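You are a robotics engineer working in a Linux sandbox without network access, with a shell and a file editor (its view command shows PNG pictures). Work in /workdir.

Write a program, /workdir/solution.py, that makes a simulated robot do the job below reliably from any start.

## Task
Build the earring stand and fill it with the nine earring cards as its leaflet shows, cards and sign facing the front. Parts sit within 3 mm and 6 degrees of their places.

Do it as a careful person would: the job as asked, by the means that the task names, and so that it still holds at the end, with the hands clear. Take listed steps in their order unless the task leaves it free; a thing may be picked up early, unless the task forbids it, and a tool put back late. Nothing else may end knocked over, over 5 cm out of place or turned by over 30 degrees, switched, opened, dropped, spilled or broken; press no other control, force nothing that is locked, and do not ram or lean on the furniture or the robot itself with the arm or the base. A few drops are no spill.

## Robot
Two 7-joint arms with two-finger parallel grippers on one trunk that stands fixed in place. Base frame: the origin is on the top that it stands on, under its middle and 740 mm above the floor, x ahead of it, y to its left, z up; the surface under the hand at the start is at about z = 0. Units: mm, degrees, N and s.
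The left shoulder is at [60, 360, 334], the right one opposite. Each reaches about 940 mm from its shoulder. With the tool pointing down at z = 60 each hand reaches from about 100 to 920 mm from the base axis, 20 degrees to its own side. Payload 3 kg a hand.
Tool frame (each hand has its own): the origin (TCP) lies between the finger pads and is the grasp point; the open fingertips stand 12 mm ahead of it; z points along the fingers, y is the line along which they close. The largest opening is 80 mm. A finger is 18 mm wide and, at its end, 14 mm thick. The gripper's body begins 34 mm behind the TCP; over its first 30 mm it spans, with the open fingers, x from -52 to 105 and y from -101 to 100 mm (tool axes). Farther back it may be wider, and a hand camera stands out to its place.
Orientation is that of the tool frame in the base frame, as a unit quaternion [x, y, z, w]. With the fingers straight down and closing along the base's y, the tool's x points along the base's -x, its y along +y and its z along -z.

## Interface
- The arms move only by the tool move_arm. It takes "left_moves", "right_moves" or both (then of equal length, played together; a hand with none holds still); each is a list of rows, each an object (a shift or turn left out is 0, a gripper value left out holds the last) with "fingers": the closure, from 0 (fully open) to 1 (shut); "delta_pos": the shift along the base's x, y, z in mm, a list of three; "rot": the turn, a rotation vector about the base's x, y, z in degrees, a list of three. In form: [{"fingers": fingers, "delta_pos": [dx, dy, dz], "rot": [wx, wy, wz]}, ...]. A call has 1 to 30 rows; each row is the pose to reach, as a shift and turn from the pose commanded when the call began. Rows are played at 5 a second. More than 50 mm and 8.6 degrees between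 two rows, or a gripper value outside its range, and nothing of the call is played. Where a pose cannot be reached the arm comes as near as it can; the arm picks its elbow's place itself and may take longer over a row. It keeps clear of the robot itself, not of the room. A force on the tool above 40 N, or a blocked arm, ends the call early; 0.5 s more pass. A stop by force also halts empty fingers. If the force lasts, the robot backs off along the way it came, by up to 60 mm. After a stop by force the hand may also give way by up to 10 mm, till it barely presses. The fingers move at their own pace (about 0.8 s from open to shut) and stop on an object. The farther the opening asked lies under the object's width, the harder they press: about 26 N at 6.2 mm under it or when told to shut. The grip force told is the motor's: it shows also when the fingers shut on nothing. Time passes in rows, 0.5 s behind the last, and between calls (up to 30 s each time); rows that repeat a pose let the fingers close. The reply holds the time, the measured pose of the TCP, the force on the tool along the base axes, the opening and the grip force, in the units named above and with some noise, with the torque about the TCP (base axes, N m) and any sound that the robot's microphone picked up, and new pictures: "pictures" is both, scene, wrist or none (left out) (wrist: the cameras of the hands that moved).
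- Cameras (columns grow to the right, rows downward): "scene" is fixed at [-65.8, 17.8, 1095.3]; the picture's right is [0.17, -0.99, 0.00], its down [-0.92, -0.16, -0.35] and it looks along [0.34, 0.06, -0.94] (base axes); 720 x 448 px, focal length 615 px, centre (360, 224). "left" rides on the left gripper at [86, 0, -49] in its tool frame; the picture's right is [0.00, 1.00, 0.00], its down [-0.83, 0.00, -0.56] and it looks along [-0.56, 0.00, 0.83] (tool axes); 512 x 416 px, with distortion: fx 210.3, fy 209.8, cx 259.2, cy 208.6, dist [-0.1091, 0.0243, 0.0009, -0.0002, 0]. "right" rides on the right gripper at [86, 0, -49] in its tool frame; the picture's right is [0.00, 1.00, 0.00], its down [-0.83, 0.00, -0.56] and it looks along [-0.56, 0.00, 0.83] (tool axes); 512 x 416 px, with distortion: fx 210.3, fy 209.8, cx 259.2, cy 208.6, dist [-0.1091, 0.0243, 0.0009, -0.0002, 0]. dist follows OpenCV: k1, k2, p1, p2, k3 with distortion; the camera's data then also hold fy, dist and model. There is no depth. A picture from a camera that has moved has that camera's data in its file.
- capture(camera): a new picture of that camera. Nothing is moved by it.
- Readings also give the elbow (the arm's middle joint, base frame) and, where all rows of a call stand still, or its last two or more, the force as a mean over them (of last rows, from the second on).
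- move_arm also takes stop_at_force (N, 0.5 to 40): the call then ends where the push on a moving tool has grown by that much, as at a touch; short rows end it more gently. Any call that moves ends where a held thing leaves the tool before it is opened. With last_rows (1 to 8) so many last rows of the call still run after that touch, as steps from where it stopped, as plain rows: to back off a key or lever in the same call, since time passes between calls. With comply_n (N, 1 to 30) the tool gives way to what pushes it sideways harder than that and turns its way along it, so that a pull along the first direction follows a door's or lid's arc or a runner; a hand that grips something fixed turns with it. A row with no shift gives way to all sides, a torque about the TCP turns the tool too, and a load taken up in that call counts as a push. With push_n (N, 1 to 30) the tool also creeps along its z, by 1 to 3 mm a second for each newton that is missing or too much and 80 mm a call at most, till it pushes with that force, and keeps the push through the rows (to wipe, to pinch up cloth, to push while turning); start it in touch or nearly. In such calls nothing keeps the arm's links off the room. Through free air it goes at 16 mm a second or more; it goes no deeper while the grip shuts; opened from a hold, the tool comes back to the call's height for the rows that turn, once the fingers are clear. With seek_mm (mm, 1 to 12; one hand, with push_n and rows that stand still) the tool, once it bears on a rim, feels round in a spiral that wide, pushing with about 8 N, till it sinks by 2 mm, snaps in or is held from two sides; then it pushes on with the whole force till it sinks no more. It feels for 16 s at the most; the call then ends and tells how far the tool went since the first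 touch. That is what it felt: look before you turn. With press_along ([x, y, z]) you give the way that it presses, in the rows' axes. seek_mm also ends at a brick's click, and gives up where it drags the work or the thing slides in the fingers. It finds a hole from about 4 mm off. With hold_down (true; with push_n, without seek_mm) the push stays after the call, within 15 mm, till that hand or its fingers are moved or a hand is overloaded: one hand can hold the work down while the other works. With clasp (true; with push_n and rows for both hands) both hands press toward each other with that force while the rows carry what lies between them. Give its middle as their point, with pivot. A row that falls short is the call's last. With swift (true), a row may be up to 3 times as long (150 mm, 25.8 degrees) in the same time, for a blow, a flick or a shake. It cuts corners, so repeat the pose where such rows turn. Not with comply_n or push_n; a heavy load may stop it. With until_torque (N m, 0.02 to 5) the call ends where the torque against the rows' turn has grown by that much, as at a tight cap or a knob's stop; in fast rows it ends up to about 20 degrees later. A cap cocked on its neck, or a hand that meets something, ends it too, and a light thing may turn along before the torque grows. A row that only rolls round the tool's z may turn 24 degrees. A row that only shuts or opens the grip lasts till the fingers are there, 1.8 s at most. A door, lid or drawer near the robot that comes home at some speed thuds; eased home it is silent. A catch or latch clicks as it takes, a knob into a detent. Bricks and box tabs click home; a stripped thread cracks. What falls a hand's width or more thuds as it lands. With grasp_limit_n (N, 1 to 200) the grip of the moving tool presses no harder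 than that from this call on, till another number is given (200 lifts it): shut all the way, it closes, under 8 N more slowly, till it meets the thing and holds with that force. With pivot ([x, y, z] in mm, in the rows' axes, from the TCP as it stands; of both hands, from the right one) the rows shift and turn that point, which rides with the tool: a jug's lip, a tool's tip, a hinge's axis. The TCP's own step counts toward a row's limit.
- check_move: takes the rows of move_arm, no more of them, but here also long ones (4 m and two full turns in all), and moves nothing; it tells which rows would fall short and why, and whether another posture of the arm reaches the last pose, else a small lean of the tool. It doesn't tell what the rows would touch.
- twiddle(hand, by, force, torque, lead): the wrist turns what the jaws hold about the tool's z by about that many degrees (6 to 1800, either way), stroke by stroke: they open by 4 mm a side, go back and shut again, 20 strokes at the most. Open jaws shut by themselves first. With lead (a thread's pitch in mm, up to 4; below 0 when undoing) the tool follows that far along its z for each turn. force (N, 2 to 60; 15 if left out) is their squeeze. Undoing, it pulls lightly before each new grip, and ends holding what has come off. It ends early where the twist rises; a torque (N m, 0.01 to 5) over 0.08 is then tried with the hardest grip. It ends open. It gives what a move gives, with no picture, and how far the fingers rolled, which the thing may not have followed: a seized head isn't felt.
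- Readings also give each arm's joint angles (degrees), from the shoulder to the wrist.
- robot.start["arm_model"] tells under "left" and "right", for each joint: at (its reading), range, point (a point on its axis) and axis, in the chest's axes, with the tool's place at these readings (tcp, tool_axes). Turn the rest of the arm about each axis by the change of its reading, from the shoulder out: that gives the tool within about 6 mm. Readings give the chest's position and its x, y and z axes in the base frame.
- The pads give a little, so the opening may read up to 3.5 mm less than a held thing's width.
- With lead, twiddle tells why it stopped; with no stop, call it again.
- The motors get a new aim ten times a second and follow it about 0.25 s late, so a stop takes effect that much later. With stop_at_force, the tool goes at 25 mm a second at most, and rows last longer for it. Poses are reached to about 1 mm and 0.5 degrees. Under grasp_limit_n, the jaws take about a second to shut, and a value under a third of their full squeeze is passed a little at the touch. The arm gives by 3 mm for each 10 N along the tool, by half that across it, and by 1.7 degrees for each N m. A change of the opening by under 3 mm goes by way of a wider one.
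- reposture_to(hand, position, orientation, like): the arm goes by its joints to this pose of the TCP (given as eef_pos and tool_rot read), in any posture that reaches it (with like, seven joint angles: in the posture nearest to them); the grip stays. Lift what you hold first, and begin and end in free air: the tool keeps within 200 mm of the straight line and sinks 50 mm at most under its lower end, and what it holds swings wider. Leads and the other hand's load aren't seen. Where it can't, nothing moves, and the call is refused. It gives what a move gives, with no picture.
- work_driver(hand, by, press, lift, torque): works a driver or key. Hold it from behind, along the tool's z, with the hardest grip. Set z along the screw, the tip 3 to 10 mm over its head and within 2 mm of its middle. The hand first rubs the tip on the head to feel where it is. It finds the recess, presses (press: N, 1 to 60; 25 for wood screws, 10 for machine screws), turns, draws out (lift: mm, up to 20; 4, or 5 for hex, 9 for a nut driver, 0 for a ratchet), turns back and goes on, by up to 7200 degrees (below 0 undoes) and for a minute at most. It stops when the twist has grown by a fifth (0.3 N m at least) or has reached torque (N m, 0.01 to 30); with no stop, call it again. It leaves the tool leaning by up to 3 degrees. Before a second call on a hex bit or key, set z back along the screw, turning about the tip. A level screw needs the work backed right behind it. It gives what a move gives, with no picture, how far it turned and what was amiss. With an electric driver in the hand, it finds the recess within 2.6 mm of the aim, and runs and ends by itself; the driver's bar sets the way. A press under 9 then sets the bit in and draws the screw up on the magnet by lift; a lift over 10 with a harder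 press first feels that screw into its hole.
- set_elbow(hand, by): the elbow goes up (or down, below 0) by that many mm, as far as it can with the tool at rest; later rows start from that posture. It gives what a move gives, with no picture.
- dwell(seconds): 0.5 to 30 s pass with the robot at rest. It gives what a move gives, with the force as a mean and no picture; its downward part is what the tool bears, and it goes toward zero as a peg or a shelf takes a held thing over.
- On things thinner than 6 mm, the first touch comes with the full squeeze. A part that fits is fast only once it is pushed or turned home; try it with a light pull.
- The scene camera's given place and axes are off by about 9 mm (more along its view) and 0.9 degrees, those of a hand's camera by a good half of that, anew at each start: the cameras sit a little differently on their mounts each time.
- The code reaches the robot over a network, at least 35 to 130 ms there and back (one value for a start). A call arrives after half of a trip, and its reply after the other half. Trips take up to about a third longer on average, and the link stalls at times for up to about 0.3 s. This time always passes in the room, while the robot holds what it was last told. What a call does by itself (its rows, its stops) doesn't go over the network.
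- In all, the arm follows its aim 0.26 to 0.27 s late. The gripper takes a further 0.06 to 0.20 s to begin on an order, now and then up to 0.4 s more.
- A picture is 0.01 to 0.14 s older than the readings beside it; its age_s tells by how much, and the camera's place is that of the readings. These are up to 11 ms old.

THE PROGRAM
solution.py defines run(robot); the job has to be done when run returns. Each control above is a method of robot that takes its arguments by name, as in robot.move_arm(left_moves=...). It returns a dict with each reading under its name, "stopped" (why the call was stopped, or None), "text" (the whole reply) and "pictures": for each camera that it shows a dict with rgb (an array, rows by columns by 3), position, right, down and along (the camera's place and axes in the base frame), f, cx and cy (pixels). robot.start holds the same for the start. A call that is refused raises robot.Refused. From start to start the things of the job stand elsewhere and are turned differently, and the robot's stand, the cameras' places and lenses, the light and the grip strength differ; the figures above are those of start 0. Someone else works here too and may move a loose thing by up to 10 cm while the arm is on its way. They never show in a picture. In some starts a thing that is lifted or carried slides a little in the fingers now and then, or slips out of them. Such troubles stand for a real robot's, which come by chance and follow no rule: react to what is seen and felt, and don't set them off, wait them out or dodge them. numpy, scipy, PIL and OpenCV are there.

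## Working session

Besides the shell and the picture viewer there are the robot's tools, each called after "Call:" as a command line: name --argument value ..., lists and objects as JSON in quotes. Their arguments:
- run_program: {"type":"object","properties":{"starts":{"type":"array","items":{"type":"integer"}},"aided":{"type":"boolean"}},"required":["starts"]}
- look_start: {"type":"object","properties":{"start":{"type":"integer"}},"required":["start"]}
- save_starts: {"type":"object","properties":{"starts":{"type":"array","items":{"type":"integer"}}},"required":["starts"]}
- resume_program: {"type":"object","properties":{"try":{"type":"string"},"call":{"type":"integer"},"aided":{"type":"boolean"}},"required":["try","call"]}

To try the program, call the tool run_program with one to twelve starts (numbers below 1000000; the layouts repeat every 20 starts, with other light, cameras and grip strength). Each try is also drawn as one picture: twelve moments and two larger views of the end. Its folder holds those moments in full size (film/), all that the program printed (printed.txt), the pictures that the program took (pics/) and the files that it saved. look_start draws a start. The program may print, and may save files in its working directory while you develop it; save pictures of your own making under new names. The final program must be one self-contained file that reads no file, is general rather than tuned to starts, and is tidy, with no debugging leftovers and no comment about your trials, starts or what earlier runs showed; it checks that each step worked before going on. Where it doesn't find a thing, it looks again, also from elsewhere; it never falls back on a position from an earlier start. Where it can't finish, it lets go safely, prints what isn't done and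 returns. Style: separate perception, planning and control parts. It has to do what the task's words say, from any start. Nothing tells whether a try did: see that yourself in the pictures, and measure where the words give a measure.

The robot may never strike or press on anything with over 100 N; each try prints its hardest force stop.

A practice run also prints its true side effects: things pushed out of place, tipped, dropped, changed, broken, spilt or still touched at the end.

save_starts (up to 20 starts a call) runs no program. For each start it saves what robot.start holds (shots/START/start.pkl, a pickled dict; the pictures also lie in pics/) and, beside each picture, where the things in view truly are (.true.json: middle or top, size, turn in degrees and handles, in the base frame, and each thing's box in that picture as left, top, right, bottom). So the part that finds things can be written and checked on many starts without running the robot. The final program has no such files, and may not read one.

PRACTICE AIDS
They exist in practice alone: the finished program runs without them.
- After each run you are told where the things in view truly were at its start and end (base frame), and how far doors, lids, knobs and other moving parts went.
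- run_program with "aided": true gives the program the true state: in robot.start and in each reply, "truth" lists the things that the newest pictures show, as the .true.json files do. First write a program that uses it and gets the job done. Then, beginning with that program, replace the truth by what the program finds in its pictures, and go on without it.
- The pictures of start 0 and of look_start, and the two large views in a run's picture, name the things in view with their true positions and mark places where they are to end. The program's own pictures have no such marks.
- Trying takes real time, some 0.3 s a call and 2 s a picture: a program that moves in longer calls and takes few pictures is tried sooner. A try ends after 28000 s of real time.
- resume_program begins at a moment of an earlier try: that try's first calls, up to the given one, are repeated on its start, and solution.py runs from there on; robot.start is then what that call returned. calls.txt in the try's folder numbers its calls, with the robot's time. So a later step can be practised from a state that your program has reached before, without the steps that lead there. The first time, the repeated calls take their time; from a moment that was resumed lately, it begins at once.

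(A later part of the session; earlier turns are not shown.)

```bash
cd /workdir && cat dev/src/00_geometry.py dev/src/10_shapes.py
```

```text
"""Builds the earring stand and fills it with its nine cards, as the leaflet shows.

The file has five parts: geometry, the shapes of the kit and of the robot, perception, planning and control.
The job at the end ties them together. Lengths are in mm, angles in degrees, poses are 4 x 4 matrices.
"""
import collections
import contextlib
import functools
import heapq
import itertools
from dataclasses import dataclass, field, replace

import cv2
import numpy as np
from scipy.spatial.transform import Rotation

HANDS = ("left", "right")
OTHER = {"left": "right", "right": "left"}
SIDES = (1, -1)
X, Y, Z = np.eye(3)


class Trouble(Exception):
    """A step did not work out."""


# ======================================================================================================
# Geometry
# ======================================================================================================

def pose_of(position, rotation=None):
    pose = np.eye(4)
    pose[:3, 3] = position
    if rotation is not None:
        pose[:3, :3] = rotation
    return pose


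def shift(x=0.0, y=0.0, z=0.0):
    return pose_of((x, y, z))


def turn(x=0.0, y=0.0, z=0.0):
    return pose_of((0, 0, 0), cv2.Rodrigues(np.radians([float(x), y, z]))[0])


def motion(six):
    """The pose for a shift and a rotation vector."""
    return shift(*six[:3]) @ turn(*six[3:])


def six_of(pose):
    return np.r_[pose[:3, 3], Rotation.from_matrix(pose[:3, :3]).as_rotvec(degrees=True)]


def inverse(pose):
    return pose_of(-pose[:3, :3].T @ pose[:3, 3], pose[:3, :3].T)


def carry(pose, points):
    return np.asarray(points) @ pose[:3, :3].T + pose[:3, 3]


def apart(a, b):
    """The distance and the angle between two poses."""
    six = six_of(inverse(a) @ b)
    return length(six[:3]), length(six[3:])


def between(a, b, share):
    """The pose at that share of the straight way from a to b."""
    return a @ motion(six_of(inverse(a) @ b) * share)


def spun(pose, degrees):
    """The pose turned about the upright through its origin."""
    return pose_of(pose[:3, 3], turn(z=degrees)[:3, :3] @ pose[:3, :3])


def turn_about(point, x=0.0, y=0.0, z=0.0):
    return shift(*point) @ turn(x, y, z) @ inverse(shift(*point))


def lattice(xs, ys, zs):
    return np.array(list(itertools.product(xs, ys, zs)), float)


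def both_ways(*values):
    return sorted({side * value for value in values for side in SIDES})


def heading(pose):
    return np.degrees(np.arctan2(pose[1, 0], pose[0, 0]))


def dot(a, b):
    return np.einsum("...i,...i->...", a, b)


def length(vectors):
    return np.sqrt(dot(vectors, vectors))


def unit(vectors):
    return vectors / np.maximum(length(vectors), 1e-9)[..., None]


@dataclass
class Solids:
    """Turned boxes: middles, axes (as columns), half sizes and a radius added all round. A ball has no size."""
    middle: np.ndarray
    axes: np.ndarray
    half: np.ndarray
    radius: np.ndarray

    @staticmethod
    def boxes(spans):
        """From rows of (x from, x to, y from, y to, z from, z to)."""
        spans = np.array(spans, float).reshape(-1, 3, 2)
        return Solids(spans.mean(2), np.tile(np.eye(3), (len(spans), 1, 1)), np.abs(np.diff(spans)[..., 0]) / 2,
                      np.zeros(len(spans)))

    @staticmethod
    def balls(rows):
        """From rows of (x, y, z, radius)."""
        rows = np.reshape(rows, (-1, 4))
        return Solids.boxes(np.repeat(rows[:, :3], 2, axis=1)).grown(rows[:, 3])

    @staticmethod
    def join(groups):
        groups = [vars(group).values() for group in (Solids.boxes([]), *groups)]
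        return Solids(*map(np.concatenate, zip(*groups)))

    def at(self, poses):
        """These solids at one pose, or at each of several poses."""
        poses = np.reshape(poses, (-1, 1, 4, 4))
        middle = (poses[..., :3, :3] @ self.middle[..., None])[..., 0] + poses[..., :3, 3]
        return Solids(middle.reshape(-1, 3), (poses[..., :3, :3] @ self.axes).reshape(-1, 3, 3),
                      np.tile(self.half, (len(poses), 1)), np.tile(self.radius, len(poses)))

    def grown(self, margin):
        return replace(self, radius=self.radius + margin)

    def distances(self, points):
        """From each point (rows) to each solid (columns)."""
        local = np.tensordot(points, self.axes, (1, 1)) - np.einsum("bi,bij->bj", self.middle, self.axes)
        return length(np.maximum(np.abs(local) - self.half, 0)) - self.radius

    def gaps(self, others, enough):
        """For each solid the least gap to the others (below 0: the overlap), or `enough` if it is wider."""
        gaps = np.full(len(self.middle), float(enough))
        rough = others.distances(self.middle) - (length(self.half) + self.radius)[:, None]
        i, j = np.nonzero(rough < enough)
        a, b = self.half[i], others.half[j]
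        rot = self.axes[i].transpose(0, 2, 1) @ others.axes[j]
        t = np.einsum("ni,nij->nj", others.middle[j] - self.middle[i], self.axes[i])
        size = np.abs(rot)
        gap = np.maximum(np.abs(t) - a - dot(size, b[:, None]),
                         np.abs(np.einsum("ni,nij->nj", t, rot)) - b - np.einsum("ni,nij->nj", a, size)).max(1)
        for (m, m1, m2), (n, n1, n2) in itertools.product(((0, 1, 2), (1, 2, 0), (2, 0, 1)), repeat=2):
            sine = np.hypot(rot[:, m1, n], rot[:, m2, n])
            across = (np.abs(t[:, m2] * rot[:, m1, n] - t[:, m1] * rot[:, m2, n])
                      - a[:, m1] * size[:, m2, n] - a[:, m2] * size[:, m1, n]
                      - b[:, n1] * size[:, m, n2] - b[:, n2] * size[:, m, n1])
            gap = np.where(sine > 0.05, np.maximum(gap, across / np.maximum(sine, 0.05)), gap)
        gap = np.maximum(gap, length(np.maximum(np.abs(t) - a, 0)) - length(b))
        np.minimum.at(gaps, i, np.maximum(gap - self.radius[i] - others.radius[j], rough[i, j]))
        return gaps

    def hide(self, eye, points):
        """Which of the points lie behind a solid, seen from the eye."""
        hidden = np.zeros(len(points), bool)
        rays = points - eye
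        offset = self.middle - eye
        reach = length(self.half) + self.radius
        along = unit(rays) @ offset.T
        i, j = np.nonzero((dot(offset, offset) - along ** 2 < reach ** 2) & (along > -reach))
        origin = np.einsum("bi,bij->bj", -offset, self.axes)[j]
        ray = np.einsum("ni,nij->nj", rays[i], self.axes[j])
        ray[np.abs(ray) < 1e-9] = 1e-9
        middle, spread = -origin / ray, (self.half + self.radius[:, None])[j] / np.abs(ray)
        enter, leave = (middle - spread).max(1, initial=0), (middle + spread).min(1, initial=1)
        hidden[i[enter < leave]] = True
        return hidden
# ======================================================================================================
# Shapes. A part's origin is the middle of its foot; on the finished stand its x points to the back.
# ======================================================================================================

@dataclass
class Edges:
    """Points on convex edges, each with the edge's direction and the normals and widths of its two faces."""
    point: np.ndarray
    along: np.ndarray
    normals: np.ndarray
    widths: np.ndarray


def box_edges(span, sign):
    """The edges of a box (sign 1), or of a hollow (sign -1) that opens in any of its faces."""
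    span, axes = np.reshape(span, (3, 2)).astype(float), np.eye(3)
    size = span[:, 1] - span[:, 0]
    for k, end_i, end_j in itertools.product(range(3), (0, 1), (0, 1)):
        i, j = (k + 1) % 3, (k + 2) % 3
        first, second = axes[i] * (2 * end_i - 1), axes[j] * (2 * end_j - 1)
        faces = ([((first, second), (size[j], size[i]))] if sign > 0 else
                 [((first, -second), (6.0, size[i])), ((-first, second), (size[j], 6.0))])
        count = int(2.2 * np.sqrt(max(size[k] - 4, 0)))
        for place in span[k, 0] + 1.5 + (size[k] - 3) * (np.arange(count) + 0.5) / max(count, 1):
            point = axes[k] * place + axes[i] * span[i, end_i] + axes[j] * span[j, end_j]
            yield from ((point, axes[k], normals, widths) for normals, widths in faces)


def radial(degrees):
    return turn(z=degrees)[:3, 0]


def hole_edges(middle, radius):
    for angle in range(0, 360, 24):
        yield middle + radius * radial(angle), radial(angle + 90), (Z, -radial(angle)), (6.0, 12.0)


def rod_edges(radius, height):
    for angle in range(0, 360, 15):
        out = radial(angle)
        for z in np.linspace(3, height - 3, 30):
            yield radius * out + z * Z, Z, (radial(angle - 7.5), radial(angle + 7.5)), (45.0, 45.0)
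        for z, normal in ((0.0, -Z), (height, Z)):
            yield (radius - 0.7) * out + z * Z, radial(angle + 90), (normal, out), (2 * radius, height)


@dataclass
class Marking:
    """Points on one face (holes, earrings, lettering) that differ in colour from the plain points near them."""
    normal: np.ndarray
    points: np.ndarray
    plain: np.ndarray


HALF_TURNS = ((180, 0, 0), (0, 180, 0), (0, 0, 180))


class Shape:
    """A kind of thing: boxes, less hollows, of one material. Its flips are the turns about its middle
    that leave its outline as it is, so that only its markings tell them apart."""

    def __init__(self, material, boxes, hollows=(), edges=(), markings=(), flips=()):
        self.material, self.markings = material, markings
        self.solids = self.core = Solids.boxes(boxes)
        self.hollows = Solids.boxes(hollows)
        spans = np.reshape(boxes, (-1, 3, 2))
        self.low, self.high = spans[..., 0].min(0), spans[..., 1].max(0)
        self.middle, self.size = (self.low + self.high) / 2, self.high - self.low
        self.corners = lattice(*zip(self.low, self.high))
        self.flips = [turn_about(self.middle, *flip) for flip in flips]
        rows = [row for span in boxes for row in box_edges(span, 1)]
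        rows += [row for span in hollows for row in box_edges(span, -1)]
        self.edges = Edges(*map(np.array, zip(*self.convex(rows), *edges)))
        inner = np.random.default_rng(0).uniform(0.1, 0.9, (200, 3)) * (self.high - self.low) + self.low
        self.inner = inner[self.holds(inner)][:100]

    def holds(self, points):
        return ((self.core.distances(points) <= 0).any(1)) & ~(self.hollows.distances(points) <= 0).any(1)

    def convex(self, rows):
        point, _, normals, _ = map(np.array, zip(*rows))
        full = [self.holds(point + 0.1 * (a * normals[:, 0] + b * normals[:, 1])) for a in (-1, 1) for b in (-1, 1)]
        return itertools.compress(rows, full[0] & ~np.any(full[1:], axis=0))


def rod_shape(material, radius, height):
    shape = Shape(material, [(-radius, radius, -radius, radius, 0, height)])
    shape.edges = Edges(*map(np.array, zip(*rod_edges(radius, height))))
    shape.core = Solids.boxes([])
    return shape


def card_shape(material):
    front = Marking(-X, lattice([-2], both_ways(7, 9.5, 13.5, 16), (22, 24, 26)), lattice([-1], both_ways(6, 20), (13, 53)))
    shape = Shape(material, [(-0.75, 0.75, -25, 25, 0, 66)], markings=[front], flips=HALF_TURNS)
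    shape.solids = Solids.join([shape.core, EARRINGS])
    shape.inner = shape.inner[EARRINGS.distances(shape.inner)[:, 0] > 2]
    return shape


STEPS = ((-47, 52), (0, 86), (47, 120))
CARD_PITCH = 59
CARD_AT_REST = shift(0.4) @ turn(y=-4.5)
EARRINGS = Solids.boxes([(-4.5, 0, -20, 20, 19, 49)])

BASE = Shape("walnut", [(-85, 85, -115, 115, 0, 26)],
             [(-59.2, 42.2, 97 * side - 3.45, 97 * side + 3.45, 6, 26) for side in SIDES],
             [row for side in SIDES for row in hole_edges((70, 60 * side, 26), 6.3)],
             [Marking(Z, lattice((68, 72), both_ways(60), [26]), lattice([70], both_ways(45, 75), [26])),
              Marking(Z, lattice((-54, -48), both_ways(97), [26]), lattice([-51], both_ways(87, 107), [26]))],
             flips=[(0, 0, 180)])
CHEEK = Shape("birch", [(-50, 50, -3, 3, 0, 20), (-63.5, -24.7, -3, 3, 20, 52), (-24.7, 22.3, -3, 3, 20, 86),
                        (22.3, 63.5, -3, 3, 20, 120)], [(x - 9.5, x + 9.5, -3, 3, z - 8, z) for x, z in STEPS])
RAIL = Shape("walnut", [(-9, 9, -112, 112, 0, 19)],
             [(-9, 9, 97 * side - 3.75, 97 * side + 3.75, 0, 5) for side in SIDES]
             + [(-2.7, 2.7, CARD_PITCH * k - 27, CARD_PITCH * k + 27, 9, 19) for k in (-1, 0, 1)],
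             markings=[Marking(Z, lattice([0], both_ways(0, 15, 44, 59, 74), [18.5]),
                               lattice(both_ways(6), both_ways(0, 30, 59, 100), [19])),
                       Marking(-Z, lattice(both_ways(0, 4), both_ways(97), [1]), lattice([0], both_ways(87, 107), [0]))],
             flips=[(0, roll, 0) for roll in (90, 180, 270)])
POST = rod_shape("birch", 6, 212)
SIGN = Shape("birch", [(-11, 11, -80, 80, 0, 36)],
             markings=[Marking(-X, lattice([-11], range(-66, 67, 12), (9, 27)), lattice([-11], both_ways(77), (2, 10, 18, 26, 34))),
                       Marking(-Z, lattice(both_ways(2), both_ways(58, 62), [0]), lattice([0], both_ways(20, 40), [0]))],
             flips=HALF_TURNS)
CARDS = {"hoop": card_shape("black"), "drop": card_shape("kraft"), "daisy": card_shape("white")}
HOLDER = Shape("grey", [(-95, 95, -40, 40, 0, 26)])
RACK = Shape("grey", [(-61.5, 61.5, -94.3, 94.3, 0, 17)])
LEAFLET = Shape("white", [(-2, 150, -227, 227, 0, 315)])
LEAFLET_LEAN = 28

HAND = Solids.boxes([(-20, 20, -95, 95, -45, -35), (-24, 24, -102, 102, -82, -45), (-33, 33, -102, 102, -125, -82),
                     (-53, -20, -19, 19, -82, -45)])
CAMERA = Solids.boxes([(72, 111, -22, 22, -84, -46), (25, 80, -12, 12, -101, -68)])
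FINGERTIP = 12.0
WIDEST = 80.0


def fixtures(wall):
    """The table, the camera's mast, the wall ahead, and the bound that the arms keep to on the right."""
    return Solids.boxes([(-500, 1500, -2000, 2000, -100, 0), (-80, 55, -55, 55, 0, 1200),
                         (wall, 1500, -2000, 2000, 0, 2000), (-500, 1500, -1500, -835, 0, 2000)])


def finger_solids(opening, tip=FINGERTIP):
    spans = ((0, 14, -7, tip), (6, 21, -15, -7), (12, 27, -36, -15))
    return Solids.boxes([(-10, 10, side * (opening / 2 + inner), side * (opening / 2 + outer), back, front)
                         for side in SIDES for inner, outer, back, front in spans])


def hand_solids(opening, tip=FINGERTIP):
    return Solids.join([HAND, CAMERA, finger_solids(opening, tip)])


@dataclass(eq=False)
class Thing:
    """Something in the room. `carrier` is the block or the base that it stands in, and moves with."""
    name: str
    shape: Shape
    pose: np.ndarray
    carrier: "Thing" = None

    @property
    def middle(self):
        return carry(self.pose, self.shape.middle)

    @property
    def corners(self):
        return carry(self.pose, self.shape.corners)


def solids_of(things):
    return Solids.join(thing.shape.solids.at(thing.pose) for thing in things)
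```

```bash
cd /workdir && cat dev/src/20_views.py dev/src/21_fit.py
```

```text
# ======================================================================================================
# Perception
# ======================================================================================================

GIVEN_MOUNT = shift(86, 0, -49.3) @ turn(z=90) @ turn(x=-34.23)

# A tone is a colour told against the table's, in logarithms: lightness, warmth and greenness.
# Each material has a spread, and a tone in the light and one in the shade.
TO_TONE = np.array([[1 / 3, 1 / 3, 1 / 3], [1, 0, -1], [-0.5, 1, -0.5]], np.float32)
MATERIALS = {
    "table": ((0.22, 0.06, 0.03), (-0.05, 0.01, 0.0), (-0.45, 0.03, 0.0)),
    "walnut": ((0.30, 0.11, 0.03), (-0.80, 0.64, -0.035), (-1.40, 0.47, -0.04)),
    "birch": ((0.30, 0.12, 0.03), (-0.15, 0.64, 0.04), (-0.75, 0.53, 0.025)),
    "grey": ((0.30, 0.07, 0.035), (-0.85, 0.20, -0.015), (-1.40, 0.17, -0.02)),
    "black": ((0.30, 0.10, 0.045), (-1.35, 0.23, -0.01), (-1.85, 0.25, -0.01)),
    "kraft": ((0.30, 0.14, 0.035), (-0.50, 0.68, 0.03), (-1.15, 0.66, 0.02)),
    "white": ((0.30, 0.08, 0.03), (0.10, 0.29, 0.0), (-0.55, 0.30, 0.0)),
}


def likeness(tones, material):
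    """Near 1 where a tone may be that material's, near 0 where not."""
    spread, *means = np.float32(MATERIALS[material])
    lit, shaded = ((tones - mean) / spread for mean in means)
    return 1 / (1 + (np.minimum(dot(lit, lit), dot(shaded, shaded)) / 2.5) ** 3)


def contrast(tones, others):
    """From 0 to 1: how clearly the tones differ from the others."""
    return np.minimum(length((tones - others) * np.float32((2.0, 3.5, 6.0))), 1)


@dataclass(eq=False)
class View:
    """A picture of a hand camera. All views of one camera share its mount, which is refined in place;
    `slack` takes up what is left of this view's pose error, and `cover` is the robot as it stood."""
    picture: dict
    tool: np.ndarray
    mount: np.ndarray
    cover: Solids
    slack: np.ndarray = field(default_factory=shift)

    def __post_init__(self):
        logs = np.log(self.picture["rgb"][::4, ::4].reshape(-1, 3) + np.float32(10))
        blueness = logs[:, 2] - logs[:, 0]
        self.table_colour = np.median(logs[blueness > np.percentile(blueness, 97) - 0.07], axis=0)

    @property
    def pose(self):
        return self.tool @ self.mount @ self.slack

    def pixels(self, points):
        """Where the points show; far outside the picture if they lie outside the lens's field."""
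        lens = self.picture
        local = carry(inverse(self.pose).astype(points.dtype), points)
        depth = np.maximum(local[..., 2], 1e-3)
        x, y = np.clip(local[..., 0] / depth, -3, 3), np.clip(local[..., 1] / depth, -3, 3)
        k1, k2, p1, p2, k3 = map(float, lens["dist"])
        r = x * x + y * y
        gain = 1 + r * (k1 + r * (k2 + r * k3))
        u = (x * gain + 2 * p1 * x * y + p2 * (r + 2 * x * x)) * lens["f"] + lens["cx"] - 0.5
        v = (y * gain + 2 * p2 * x * y + p1 * (r + 2 * y * y)) * lens["fy"] + lens["cy"] - 0.5
        return np.stack([np.where(r < 4, u, -999), v], -1)

    def frames(self, pixels, border=6):
        rows, columns = self.picture["rgb"].shape[:2]
        return np.all((pixels > border) & (pixels < (columns - 1 - border, rows - 1 - border)), axis=-1)

    def shows(self, points, cover):
        """Which points lie in the picture and are hidden neither by the robot nor by the cover."""
        shown = self.frames(self.pixels(points))
        shown[shown] = ~Solids.join([self.cover.grown(2.5), cover]).hide(self.pose[:3, 3], points[shown])
        return shown

    def colours(self, pixels, method=cv2.INTER_LINEAR):
        if not pixels.size:
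            return np.zeros(pixels.shape[:-1] + (3,), np.float32)
        grid = pixels.reshape(len(pixels), -1, 2).astype(np.float32)
        colours = cv2.remap(self.picture["rgb"].astype(np.float32), grid, None, method, borderMode=cv2.BORDER_REPLICATE)
        return np.maximum(colours, 0).reshape(pixels.shape[:-1] + (3,))

    def tones_of(self, colours):
        return (np.log(colours + 10) - self.table_colour) @ TO_TONE.T

    def tones(self, points):
        return self.tones_of(self.colours(self.pixels(points)))
class Outline:
    """The points of a thing's edges that a view shows. On a rim the thing ends; `out` points away from it."""

    def __init__(self, thing, view, things):
        edges, eye = thing.shape.edges, carry(inverse(thing.pose), view.pose[:3, 3])
        rays = unit(eye - edges.point)
        facing = dot(edges.normals, rays[:, None])
        breadths = np.abs(facing) * edges.widths
        rim = (facing.max(1) > 0) & (facing.min(1) <= 0)
        crease = ((facing.min(1) > 0) & (dot(edges.normals[:, 0], edges.normals[:, 1]) < 0.5)
                  & (breadths.min(1) * view.picture["f"] > 3 * length(eye - edges.point)))
        keep = np.flatnonzero(rim | crease)
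        keep = keep[~thing.shape.core.hide(eye, edges.point[keep] + 0.05 * edges.normals[keep].sum(1))]
        cover = solids_of(other for other in things if other is not thing).grown(1.5)
        keep = keep[view.shows(carry(thing.pose, edges.point[keep]), cover)]
        out = unit(np.cross(edges.along[keep], rays[keep]))
        out *= np.where(dot(out, edges.normals[keep].sum(1)) < 0, -1, 1)[:, None]
        self.thing, self.view = thing, view
        self.rim, self.breadth = rim[keep], breadths[keep].sum(1)
        self.local = edges.point[keep], edges.along[keep], out
        self.update()

    def update(self):
        """Follows a small change of the thing's or the view's pose."""
        point, along, out = self.local
        rotation = self.thing.pose[:3, :3]
        self.point, self.out = carry(self.thing.pose, point), out @ rotation.T
        self.pixel, ahead, outside = self.view.pixels(self.point + 0.1 * np.array([0 * out, along @ rotation.T, self.out]))
        self.tangent = unit(ahead - self.pixel)
        across = outside - self.pixel
        across -= self.tangent * dot(across, self.tangent)[:, None]
        self.normal, self.scale = unit(across), np.maximum(length(across) / 0.1, 0.05)

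    def measure(self, reach):
        """Looks up to `reach` pixels to both sides for the picture's edge: its place and how much it counts."""
        steps = np.arange(-reach - 1.5, reach + 1.6, 0.5)
        lines = self.pixel[:, None] + self.normal[:, None] * steps[:, None]
        strips = lines[:, None] + np.array([-1.0, 0, 1])[:, None, None] * self.tangent[:, None, None]
        profile = self.view.colours(strips, cv2.INTER_CUBIC).mean(1)
        slope = length((profile[:, 3:] - profile[:, :-3]) @ TO_TONE.T * (1.7, 1.5, 1.5))
        steps = steps[2:-3] + 0.25
        before, here, after = slope[:, :-2], slope[:, 1:-1], slope[:, 2:]
        peaks = np.sqrt(here) * (here >= before) * (here > after) * np.exp(-0.5 * (steps / reach) ** 2)
        own = likeness(self.view.tones_of(profile[self.rim]), self.thing.shape.material)
        peaks[self.rim] *= 1 + 0.7 * (own[:, :-5] - own[:, 5:])
        best = np.arange(len(peaks)), peaks.argmax(1)
        bend = np.maximum(2 * here[best] - before[best] - after[best], 1e-3)
        offset = steps[best[1]] + np.clip(0.25 * (after[best] - before[best]) / bend, -0.25, 0.25)
        self.found = self.pixel + self.normal * offset[:, None]
        self.worth = (peaks[best] > 0) * np.clip((here[best] - 4) / 12, 0, 1)

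    def misses(self):
        return dot(self.found - self.pixel, self.normal)

    def slopes(self, frame):
        """How many pixels each point goes outward for a mm or a degree of motion in the frame."""
        push = self.out * self.scale[:, None]
        return np.c_[push @ frame[:3, :3], np.radians(np.cross(self.point - frame[:3, 3], push) @ frame[:3, :3])]


class Freedom:
    """Things that may shift and turn together, in the axes of a frame and by about the given spread."""

    def __init__(self, things, frame, spread):
        self.things, self.frame, self.spread = things, frame, np.maximum(spread, 1e-3)
        self.origins = [inverse(frame) @ thing.pose for thing in things]
        self.six = np.zeros(6)
        self.covariance = np.diag(self.spread ** 2)

    def set(self, six):
        self.six = six
        for thing, origin in zip(self.things, self.origins):
            thing.pose = self.frame @ motion(six) @ origin

    def doubt(self):
        """The standard deviation of the worst known corner."""
        arms = np.concatenate([carry(origin, t.shape.corners) for t, origin in zip(self.things, self.origins)])
        slopes = [np.c_[np.eye(3), np.radians(np.cross(np.eye(3), arm).T)] for arm in arms]
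        return np.sqrt(max(np.trace(slope @ self.covariance @ slope.T) for slope in slopes))


def search(freedom, views, things, random, trials=450):
    """Moves the free things to where their rims part their own colour from another one, trying many poses."""
    best = freedom.six[None]
    for narrowing, pixels in ((1.2, 12.0), (0.5, 8.0), (0.25, 5.0), (0.12, 3.5), (0.06, 2.5)):
        noise = random.normal(0, freedom.spread, (trials, 6))
        single = np.eye(6)[random.choice(6, trials // 3, p=freedom.spread / freedom.spread.sum())]
        noise *= np.r_[np.zeros((len(best), 6)), 1.2 * single, np.full((trials, 6), narrowing)][:trials]
        sixes = np.resize(best, (trials, 6)) + noise
        turns = freedom.frame[:3, :3] @ Rotation.from_rotvec(sixes[:, 3:], degrees=True).as_matrix()
        shifts = carry(freedom.frame, sixes[:, :3])
        to_frame = inverse(freedom.frame @ motion(freedom.six))
        outlines = [Outline(thing, view, things) for thing in freedom.things for view in views]
        stride = sum(line.rim.sum() for line in outlines) // 160 + 1
        scores = [np.zeros((trials, 1))]
        for line in outlines:
            rim = np.flatnonzero(line.rim)[::stride]
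            far = random.uniform(1.2, pixels, len(rim)) / line.scale[rim]
            offsets = np.array([-np.minimum(far, line.breadth[rim] / 2), far])
            probes = carry(to_frame, line.point[rim] + offsets[..., None] * line.out[rim]).reshape(-1, 3)
            tones = line.view.tones((probes @ turns.transpose(0, 2, 1) + shifts[:, None]).astype(np.float32))
            inside, outside = np.split(tones, 2, axis=1)
            own = likeness(inside, line.thing.shape.material)
            scores.append((0.15 + 0.85 * own) * (0.25 + 0.75 * contrast(inside, outside)))
        score = np.concatenate(scores, axis=1).mean(1) - 0.002 * np.sum((sixes / freedom.spread) ** 2, axis=1)
        best = sixes[np.argsort(-score)[:6]]
        freedom.set(best[0])


VIEW_SPREAD = np.array([0.4, 0.4, 0.4, 0.08, 0.08, 0.08])
MOUNT_SPREAD = np.array([6.0, 6.0, 6.0, 0.5, 0.5, 0.5])


def refine(freedoms, views, things, anchors=(), reaches=(3.0, 2.0, 1.5), mounts=()):
    """Fits the free things, the views' slack and the given mounts to the edges in the pictures.
    The anchors stay where they are and so tie the views down."""
    owners = {thing: k for k, freedom in enumerate(freedoms) for thing in freedom.things}
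    spreads = np.concatenate([f.spread for f in freedoms] + [VIEW_SPREAD] * len(views) + [MOUNT_SPREAD] * len(mounts))
    for reach in reaches:
        outlines = [Outline(thing, view, things) for thing in (*owners, *anchors) for view in views]
        outlines = [line for line in outlines if len(line.point)]
        for line in outlines:
            line.measure(reach)
        for tolerance in (reach / 2, reach / 3, reach / 4):
            state = np.concatenate([f.six for f in freedoms] + [six_of(view.slack) for view in views]
                                   + [six_of(inverse(GIVEN_MOUNT) @ mount) for mount in mounts])
            matrix, vector = np.diag(spreads ** -2), -state / spreads ** 2
            for line in outlines:
                line.update()
                camera = -line.slopes(line.view.pose)
                blocks = {len(freedoms) + views.index(line.view): camera}
                blocks.update({len(freedoms) + len(views) + k: camera
                               for k, mount in enumerate(mounts) if mount is line.view.mount})
                if line.thing in owners:
                    freedom = freedoms[owners[line.thing]]
                    blocks[owners[line.thing]] = line.slopes(freedom.frame @ shift(*freedom.six[:3]))
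                columns = (6 * np.array(list(blocks))[:, None] + np.arange(6)).ravel()
                slopes, misses = np.hstack(list(blocks.values())), line.misses()
                weighted = slopes.T * line.worth / (1 + (misses / tolerance) ** 2)
                matrix[np.ix_(columns, columns)] += weighted @ slopes
                vector[columns] += weighted @ misses
            covariance = np.linalg.inv(matrix)
            steps = iter((covariance @ vector).reshape(-1, 6))
            for k, freedom in enumerate(freedoms):
                freedom.set(freedom.six + next(steps))
                freedom.covariance = covariance[6 * k:6 * k + 6, 6 * k:6 * k + 6]
            for view in views:
                view.slack = view.slack @ motion(next(steps))
            for mount in mounts:
                mount[:] = mount @ motion(next(steps))


def agreement(subjects, views, things):
    """From 0 to 1: how well the pictures bear out the subjects' edges and colours."""
    edges, colours = [np.zeros(5)], [np.zeros(2)]
    for thing, view in itertools.product(subjects, views):
        line = Outline(thing, view, things)
        line.measure(2.0)
        inside = line.point - line.out * np.minimum(2.5 / line.scale, line.breadth / 2)[:, None]
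        own = np.minimum(0.4 + 2 * likeness(view.tones(inside), thing.shape.material), 1)
        edges.append((own * np.minimum(2 * line.worth, 1) * (np.abs(line.misses()) < 1.5))[line.rim])
        inner = carry(thing.pose, thing.shape.inner)
        inner = inner[view.shows(inner, solids_of(other for other in things if other is not thing))]
        colours.append(likeness(view.tones(inner), thing.shape.material))
    return min(np.concatenate(edges).mean(), 1.3 * np.concatenate(colours).mean())


def marking_evidence(thing, pose, views, things):
    """Above 0 if the pictures show the thing's markings where that pose has them, below 0 if they show none there."""
    cover, evidence = solids_of(other for other in things if other is not thing), 0.0
    for marking, view in itertools.product(thing.shape.markings, views):
        points, plain = carry(pose, marking.points), carry(pose, marking.plain)
        ray = view.pose[:3, 3] - points.mean(0)
        weight = (dot(unit(ray), pose[:3, :3] @ marking.normal) - 0.2) * 200 / length(ray) / len(points)
        marked, plain = (view.tones(group[view.shows(group, cover)]) for group in (points, plain))
        if weight > 0 and len(plain):
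            own = np.average(plain, axis=0, weights=likeness(plain, thing.shape.material) + 1e-3)
            evidence += weight * np.sum(contrast(marked, own) - 0.45)
    return evidence


def settle_flip(thing, views, things, margin=0.0):
    """Flips the thing if its markings speak for that by more than the margin. Returns how clear the case is."""
    poses = [thing.pose] + [thing.pose @ flip for flip in thing.shape.flips]
    evidence = [marking_evidence(thing, pose, views, things) + margin * (pose is thing.pose) for pose in poses]
    thing.pose = poses[np.argmax(evidence)]
    return np.diff(sorted([-np.inf, *evidence]))[-1]


FOUND = 0.55


def locate(freedom, views, things, anchors=(), widenings=(1, 1, 1)):
    """Finds the free things near where they are thought to be, and returns the agreement. Each attempt searches
    in the spread times a widening, or not at all if that is 0. Things that aren't found stay where they were."""
    spread, slacks, results = freedom.spread, [view.slack for view in views], []
    for attempt, widening in enumerate(widenings):
        freedom.spread = spread * max(widening, 1)
        if widening:
            search(freedom, views, things, np.random.default_rng(attempt))
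        refine([freedom], views, things, anchors)
        agreed = agreement(freedom.things, views, things)
        results.append((agreed - 0.02 * np.log2(1 + widening), agreed, freedom.six, freedom.covariance,
                        [view.slack for view in views]))
        freedom.set(np.zeros(6))
        for view, slack in zip(views, slacks):
            view.slack = slack
        if agreed > 0.82:
            break
    _, agreed, six, freedom.covariance, slacks = max(results, key=lambda result: result[0])
    freedom.spread = spread
    if agreed > FOUND:
        freedom.set(six)
        for view, slack in zip(views, slacks):
            view.slack = slack
    return agreed
```

```bash
cd /workdir && cat dev/src/22_find.py dev/src/30_kinematics.py
```

```text
def on_table(shift_by, turn_by):
    """The spread of a thing that stays flat on the table."""
    return np.array([shift_by, shift_by, 0, 0, 0, turn_by], float)


def best_views(views, points, count=3):
    """Those views that show the points largest."""
    sizes = [view.shows(points, Solids.boxes([])).mean() / length(view.pose[:3, 3] - points.mean(0)) for view in views]
    return [views[k] for k in np.argsort(sizes)[::-1][:count] if sizes[k] > 0]


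def mean_under(layer, mask):
    """For each cell the layer's mean under the mask, laid with its middle on that cell."""
    return cv2.filter2D(layer, -1, np.float32(mask / mask.sum()), borderType=cv2.BORDER_CONSTANT)


CLUTTER_HEIGHT = 38.0


class Chart:
    """A stretch of the table as seen from straight above, put together from several views."""
    CELL = 3.0

    def __init__(self, views, low=(60, -1000), high=(820, 1000)):
        self.views = views
        self.grid = np.stack(np.meshgrid(*map(np.arange, low, high, [self.CELL] * 2), [0.0], indexing="ij"), -1)[:, :, 0]

    def layer(self, materials, height, cover=Solids.boxes([]), unseen=0.0):
        """For each cell at that height: how much it looks like one of the materials."""
        points = (self.grid + height * Z).astype(np.float32)
        coarse = points[2::4, 2::4]
        total, weights = 1e-6 * unseen, 1e-6
        for view in self.views:
            rays = view.pose[:3, 3] - coarse
            shown = view.shows(coarse.reshape(-1, 3), cover).reshape(coarse.shape[:2])
            weight = cv2.resize(shown * unit(rays)[..., 2] ** 4 * 300 / length(rays), points.shape[1::-1])
            tones = view.tones(points)
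            total = total + weight * np.max([likeness(tones, material) for material in materials], axis=0)
            weights = weights + weight
        return (total / weights).astype(np.float32)

    def peaks(self, score, yaws, reach, spacing, least):
        """Yields the frames at which a pattern fits, the best first. score(cells) rates the pattern at each cell,
        given the places of the cells round it in the pattern's axes."""
        count = int(reach / self.CELL)
        cells = np.moveaxis(np.mgrid[-count:count + 1, -count:count + 1], 0, -1) * self.CELL
        scores, best = np.zeros((2, *self.grid.shape[:2]))
        for yaw in yaws:
            rating = score(cells @ turn(z=yaw)[:2, :2])
            best[rating > scores] = yaw
            scores = np.maximum(scores, rating)
        while scores.max() > least:
            cell = np.unravel_index(scores.argmax(), scores.shape)
            frame = shift(*self.grid[cell]) @ turn(z=best[cell])
            yield frame
            scores[(np.abs(carry(inverse(frame), self.grid))[..., :2] < spacing).all(-1)] = 0

    def spots(self, shape, attitude=None, floor=0.0):
        """Yields the poses at which the shape may lie in that attitude, the likeliest first."""
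        centred = (shift() if attitude is None else attitude) @ shift(*-shape.middle)
        half = np.abs(carry(centred, shape.corners)).max(0)
        layer = self.layer([shape.material] + ["black"] * (shape is RACK), floor + half[2])
        gap = 3 + 0.5 * half[2]

        def score(cells):
            outside = (np.abs(cells) - half[:2]).max(-1)
            return mean_under(layer, outside < 1) - mean_under(layer, (outside > gap) & (outside < gap + 12))

        for frame in self.peaks(score, range(-90, 90, 4), length(half[:2]) + gap + 15, half[:2] + 12, 0.15):
            yield frame @ shift(z=floor + half[2]) @ centred

    def leaflets(self):
        """White boards that lean back from a straight foot on the table."""
        white, table = self.layer(["white"], 0), self.layer(["table"], 0)
        half, limit = LEAFLET.high[1] - 12, self.far_edge() - 90

        def score(cells):
            along = np.abs(cells[..., 1]) < half
            board, before = along & (np.abs(cells[..., 0] - 20) < 20), along & (np.abs(cells[..., 0] + 12) < 12)
            return (mean_under(white, board) * (1 - mean_under(table, board)) * (1 - mean_under(white, before))
                    * (mean_under(table, before) > 0.45) * (self.grid[..., 0] < limit))

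        return [Thing("leaflet", LEAFLET, frame @ turn(y=LEAFLET_LEAN))
                for frame in self.peaks(score, range(-24, 25, 2), half + 20, (200, 2 * half), 0.4)]

    def clutter(self, known):
        """Low boxes over the small things on the table that are none of the known ones."""
        table = self.layer(["table"], CLUTTER_HEIGHT / 2, known.grown(14), unseen=1.0)
        _, _, blobs, _ = cv2.connectedComponentsWithStats(cv2.medianBlur(np.uint8(table < 0.3), 3))
        corners = [(self.grid[i, j], self.grid[i + rows - 1, j + columns - 1])
                   for j, i, columns, rows, area in blobs[1:] if area > 12 and max(rows, columns) < 60]
        return Solids.boxes([(a[0] - 4, b[0] + 4, a[1] - 4, b[1] + 4, 0, CLUTTER_HEIGHT) for a, b in corners
                             if known.distances([(a + b) / 2]).min() > 30])

    def far_edge(self):
        """How far ahead the table reaches."""
        table = cv2.medianBlur(np.uint8(self.layer(["table"], 0) > 0.4), 7)
        return np.percentile((table * self.grid[..., 0]).max(0)[table.any(0)], 92)


def base_at(pose):
    return [Thing("base", BASE, pose)]


def holder_at(pose):
    block = Thing("parts block", HOLDER, pose)
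    return ([block] + [Thing("cheek", CHEEK, pose @ shift(-24, 22 * side, 6), block) for side in SIDES]
            + [Thing("post", POST, pose @ shift(76, 22 * side, 6), block) for side in SIDES])


def rack_at(pose, views):
    """The card block and its cards, each of the kind that its colour tells."""
    group = [Thing("card block", RACK, pose)]
    for row, column in itertools.product((-1, 0, 1), repeat=2):
        slot = pose @ shift(45 * row, CARD_PITCH * column, 5)
        group.append(Thing("card", CARDS["hoop"], slot @ CARD_AT_REST, group[0]))
    for card in group[1:]:
        points = carry(card.pose, card.shape.inner)
        cover = solids_of(other for other in group if other is not card)
        votes = dict.fromkeys(CARDS, 0.0)
        for view in views:
            tones = view.tones(points[view.shows(points, cover)])
            facing = abs(dot(unit(view.pose[:3, 3] - card.middle), card.pose[:3, 0]))
            for kind, shape in CARDS.items():
                votes[kind] += facing ** 2 * likeness(tones, shape.material).sum()
        kind = max(votes, key=votes.get)
        card.name, card.shape = f"{kind} card", CARDS[kind]
    return group


def overlaps(thing, things):
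    others = solids_of(other for other in things if other is not thing)
    return thing.shape.solids.at(thing.pose).gaps(others, 1).min() < -4


def find(build, spots, views, things, yaws=(0,), most=6):
    """Builds a group of things at each spot in turn. Returns the first that the pictures bear out, or []."""
    for spot in itertools.islice(spots, most):
        results = []
        for yaw in yaws:
            frame = shift(*spot[:2, 3]) @ turn(z=heading(spot))
            group = build(spun(spot, yaw))
            near = best_views(views, carry(group[0].pose, group[0].shape.inner))
            if near:
                results.append((locate(Freedom(group, frame, on_table(8, 5)), near, things + group, widenings=(1, 1)), group))
        agreed, group = max(results, key=lambda result: result[0], default=(0, []))
        if agreed > FOUND and not overlaps(group[0], things):
            return group
    return []


def calibrate(base, views, mounts):
    """Finds how the cameras sit on the hands, and where the base is, from views of the base."""
    agreeing = []
    for view in best_views(views, carry(base.pose, BASE.inner), len(views)):
        seen = replace(base)
        freedom = Freedom([seen], seen.pose, (9, 9, 7, 0.4, 0.4, 1.5))
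        if locate(freedom, [view], []) > 0.6 and freedom.doubt() < 6:
            view.slack = view.slack @ inverse(view.pose) @ base.pose @ inverse(seen.pose) @ view.pose
            agreeing.append(view)
        else:
            view.slack = shift()
    refine([Freedom([base], base.pose, on_table(20, 5))], agreeing, [], mounts=mounts)
    settle_flip(base, agreeing, [])


def traces(chart, material, things, fixed):
    """A function that rates rows of points from -1 to 1: whether all the chart's views show the material there,
    with no known thing to account for it."""
    known = Solids.join([solids_of(things), fixed])
    alike = Solids.join([solids_of(thing for thing in things if thing.shape.material == material).grown(3), fixed])
    cells, layers = chart.grid.reshape(-1, 3) + 0.1 * Z, []
    for view in chart.views:
        own = likeness(view.tones(chart.grid), material)
        free, unlike = (view.shows(cells, cover).reshape(own.shape) for cover in (known, alike))
        layers.append((view.pose[:3, 3], np.float32(own * unlike * (0.6 + 0.4 * free) - (1 - own) * free)))

    def seen_from(eye, layer, points):
        shadows = eye + (points - eye) * eye[2] / np.maximum(eye[2] - points[..., 2:], 1)
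        return cv2.remap(layer, np.float32((shadows - cells[0])[..., 1::-1] / chart.CELL), None, cv2.INTER_LINEAR)

    return lambda points: np.mean([seen_from(eye, layer, points) for eye, layer in layers], axis=0)


def likely_poses(part, chart, things, fixed, climbers=40, trials=60):
    """Yields poses at which a part may have come to rest, the likeliest first. They are drawn at random round
    the points with the most traces, and bettered in ever smaller steps."""
    rating, random = traces(chart, part.shape.material, things, fixed), np.random.default_rng(0)
    known, inner = Solids.join([solids_of(things), fixed]), part.shape.inner[:48] - part.shape.middle
    middles = random.choice(chart.grid.reshape(-1, 3), 30000) + random.exponential(30, (30000, 1)) * Z
    middles = random.choice(middles[np.argsort(-rating(middles[None])[0])[:100]], (climbers, trials))
    turns = Rotation.from_quat(random.normal(size=(climbers * trials, 4)))
    for step in np.geomspace(18, 1.5, 16):
        points = inner @ turns.as_matrix().transpose(0, 2, 1) + middles.reshape(-1, 1, 3)
        buried = known.distances(points[:, :8].reshape(-1, 3)).min(1).reshape(-1, 8) <= 0
        score = (rating(points).mean(1) - 0.3 * buried.mean(1)).reshape(climbers, trials)
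        best = (np.arange(climbers) * trials + score.argmax(1))[np.argsort(-score.max(1))]
        noise = random.normal(0, step, (climbers, trials, 6)) * np.linspace(0, 1.3, trials)[:, None]
        middles = middles.reshape(-1, 1, 3)[best] + noise[..., :3] / 2
        turns = Rotation.from_rotvec(noise[..., 3:].reshape(-1, 3), degrees=True) * turns[np.repeat(best, trials)]
    for middle, rotation in zip(middles[:, 0], turns[::trials].as_matrix()):
        yield pose_of(middle, rotation) @ shift(*-part.shape.middle)


ANYHOW = (2, 2, 2, 3, 3, 3)


def locate_freely(part, poses, views, things, most=10):
    """Fits the part at each of the poses that differ, keeps the best fit and tells whether that is good."""
    results, tried = [(FOUND, part.pose)], []
    for pose in poses:
        part.pose = pose
        if len(tried) < most and all(length(part.corners - other).max() > 15 for other in tried):
            tried += [carry(pose @ flip, part.shape.corners) for flip in (shift(), *part.shape.flips)]
            agreed = locate(Freedom([part], shift(*part.middle), ANYHOW), views, things, widenings=(0, 1, 2))
            results.append((agreed, part.pose))
            if agreed > 0.85:
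                break
    agreed, part.pose = max(results, key=lambda result: result[0])
    return agreed > FOUND
# ======================================================================================================
# Planning
# ======================================================================================================

UPPER_ARM = np.array([82.5, 0.0, 316.0])
FOREARM = np.array([-82.5, 0.0, 384.0])
WRIST_OFFSET = 88.0
TOOL_LENGTH = 207.0
# The arms keep out of postures that reach round the mast, lean far back or bend the hand back onto the forearm.
WORKING_RANGE = np.array([(-115, 115), (-75, 180), (-130, 130), (0, 180), (-125, 125), (-22, 180), (-360, 360)], float)
PARKED = np.array([0.0, -45, 0, 95, 0, 110, -30])


def spin(axis, degrees):
    """Rotation matrices about y (axis 1) or z (axis 2)."""
    cos, sin = np.cos(np.radians(degrees)), np.sin(np.radians(degrees))
    i, j = (axis + 1) % 3, (axis + 2) % 3
    matrices = np.zeros((len(degrees), 3, 3))
    matrices[:, axis, axis] = 1
    matrices[:, i, i], matrices[:, i, j], matrices[:, j, i], matrices[:, j, j] = cos, -sin, sin, cos
    return matrices


class Chain:
    """The kinematics of one arm, in terms of its joint readings."""

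    def __init__(self, model, chest):
        self.shoulder = np.add(model["point"][0], chest)
        self.signs = np.array([np.sign(model["axis"][0][2]), 1.0] * 4)[:7]
        self.low, self.high = np.clip(np.transpose(model["range"]), *WORKING_RANGE.T)

    def frames(self, joints):
        q = np.reshape(joints, (-1, 7)) * self.signs
        first = spin(2, q[:, 0])
        upper = first @ spin(1, q[:, 1]) @ spin(2, q[:, 2])
        fore = upper @ spin(1, q[:, 3])
        last = fore @ spin(2, q[:, 4]) @ spin(1, q[:, 5])
        elbow = self.shoulder + upper @ UPPER_ARM
        wrist = elbow + fore @ FOREARM
        tool = np.tile(np.eye(4), (len(q), 1, 1))
        tool[:, :3, :3] = last @ spin(2, q[:, 6])
        tool[:, :3, 3] = wrist + last @ (-WRIST_OFFSET, 0, TOOL_LENGTH)
        return first, upper, fore, last, elbow, wrist, tool

    def tools(self, joints):
        return self.frames(joints)[-1]

    def balls(self, joints):
        """Balls (x, y, z, radius) that fill the moving links, from the shoulder to the flange."""
        first, upper, fore, last, elbow, wrist, _ = self.frames(joints)
        aside = self.signs[0] * Y
        balls = [(self.shoulder + y * first @ aside + z * upper @ Z, 58) for y, z in
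                 ((-76, 0), (-25, 0), (25, 0), (76, 0), (30, 65), (0, 125), (0, 180), (0, 240))]
        balls += [(elbow + upper @ ((-40, 0, -40) + 35 * aside), 55), (elbow + fore @ ((-40, 0, 40) - 35 * aside), 55)]
        balls += [(elbow + y * upper @ aside, 55) for y in (-58, 0, 58)]
        balls += [(wrist + y * last @ aside - z * fore @ Z, r) for y, z, r in
                  ((0, 305, 58), (0, 230, 58), (45, 180, 42), (78, 130, 32), (90, 75, 34), (82, 0, 52), (15, 0, 54))]
        balls += [(wrist + last @ (-WRIST_OFFSET, 0, z), r) for z, r in ((-35, 49), (15, 49), (70, 52))]
        return np.stack([np.c_[middle, np.full(len(middle), radius)] for middle, radius in balls], 1)

    def foot(self):
        """Balls that fill the column under the shoulder, with the room that the robot keeps round it."""
        return np.array([(*self.shoulder[:2], z, radius) for z, radius in ((15, 105), (75, 96), (115, 92), (220, 58), (270, 66))])

    def postures(self, tool):
        """All the postures that reach the pose, for a fine row of angles of the last joint."""
        q7 = np.arange(self.low[6], self.high[6], 2.0) * self.signs[6]
        last = tool[:3, :3] @ spin(2, -q7)
        reach = tool[:3, 3] - last @ (-WRIST_OFFSET, 0, TOOL_LENGTH) - self.shoulder
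        a, b = np.linalg.norm(UPPER_ARM), np.linalg.norm(FOREARM)
        with np.errstate(invalid="ignore"):
            q4 = np.degrees(np.arccos((dot(reach, reach) - a * a - b * b) / (2 * a * b))
                            + np.arcsin(UPPER_ARM[0] / a) - np.arcsin(FOREARM[0] / b))
            in_fore = spin(1, -q4) @ UPPER_ARM + FOREARM
            in_last = np.einsum("nij,ni->nj", last, reach)
            swing = np.degrees(np.arccos(in_fore[:, 2] / np.hypot(in_last[:, 0], in_last[:, 2])))
        found = []
        for side in (1, -1):
            q6 = side * swing - np.degrees(np.arctan2(in_last[:, 0], in_last[:, 2]))
            rolled = np.einsum("nij,nj->ni", spin(1, q6), in_last) * np.sign(in_fore[:, :1])
            q5 = -np.degrees(np.arctan2(rolled[:, 1], rolled[:, 0]))
            upper = last @ spin(1, -q6) @ spin(2, -q5) @ spin(1, -q4)
            for lean in (1, -1):
                q1 = np.degrees(np.arctan2(lean * upper[:, 1, 2], lean * upper[:, 0, 2]))
                q2 = lean * np.degrees(np.arccos(np.clip(upper[:, 2, 2], -1, 1)))
                q3 = np.degrees(np.arctan2(lean * upper[:, 2, 1], -lean * upper[:, 2, 0]))
                found.append(np.stack([q1, q2, q3, q4, q5, q6, q7], 1) * self.signs)
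        found = np.concatenate(found)
        return found[np.all((found > self.low + 1) & (found < self.high - 1), axis=1)]

    def strain(self, joints):
        """How awkward postures are: near the joints' ends, stretched out, or with the elbow far back or aside."""
        room = np.minimum(joints - self.low, self.high - joints)
        room[:, 3] = np.minimum(room[:, 3], (joints[:, 3] - 35) / 4)
        return (4 * np.sum(np.maximum(1 - room / (20, 20, 20, 10, 20, 12, 20), 0) ** 2, axis=1)
                + (joints[:, 2] / 80) ** 2 + (joints[:, 4] / 90) ** 2 + ((joints[:, 6] + 45) / 300) ** 2)


@dataclass(eq=False)
class Arm:
    """What is known of one arm. `aim` is the commanded pose, `grip` the pose of the load in the tool frame."""
    hand: str
    chain: Chain
    mount: np.ndarray = field(default_factory=GIVEN_MOUNT.copy)
    tool: np.ndarray = None
    aim: np.ndarray = None
    joints: np.ndarray = None
    opening: float = WIDEST
    load: Thing = None
    grip: np.ndarray = None
    grasp: "Grasp" = None

    @property
    def side(self):
        return np.sign(self.chain.shoulder[1])

    @property
    def held(self):
        """The grasp as the load now lies in it."""
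        slid = max(apart(self.grasp.pose, inverse(self.grip))) > 2.5
        return replace(self.grasp, pose=inverse(self.grip)) if slid else self.grasp

    def gripper(self):
        """The hand and its load, in the tool frame."""
        load = [self.load.shape.solids.at(self.grip)] if self.load else []
        return Solids.join([hand_solids(self.opening)] + load)

    def solids(self, joints=None, margin=0.0):
        """The arm as it stands or in a given posture, with a margin round its links."""
        tool = self.tool if joints is None else self.chain.tools(joints)
        links = np.r_[self.chain.foot(), self.chain.balls(self.joints if joints is None else joints)[0]]
        return Solids.join([Solids.balls(links).grown(margin), hand_solids(self.opening).at(tool)])


@dataclass
class Scene:
    arms: dict
    fixtures: Solids = None
    things: list = field(default_factory=list)

    def partner(self, arm):
        return self.arms[OTHER[arm.hand]]

    def loaded_arm(self):
        return next((arm for arm in self.arms.values() if arm.load), None)

    def group(self, thing):
        """The thing's carrier with all that it carries."""
        carrier = thing.carrier or thing
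        return [carrier] + [other for other in self.things if other.carrier is carrier]

    def obstacles(self, arm, without=(), partner_postures=None):
        """What the arm has to keep clear of. The other arm counts as it stands, or in the given postures."""
        things = [thing for thing in self.things if thing is not arm.load and thing not in without]
        partner = [self.partner(arm).solids(joints, 8.0) for joints in partner_postures or [None]]
        return Solids.join([self.fixtures, solids_of(things), *partner])
```

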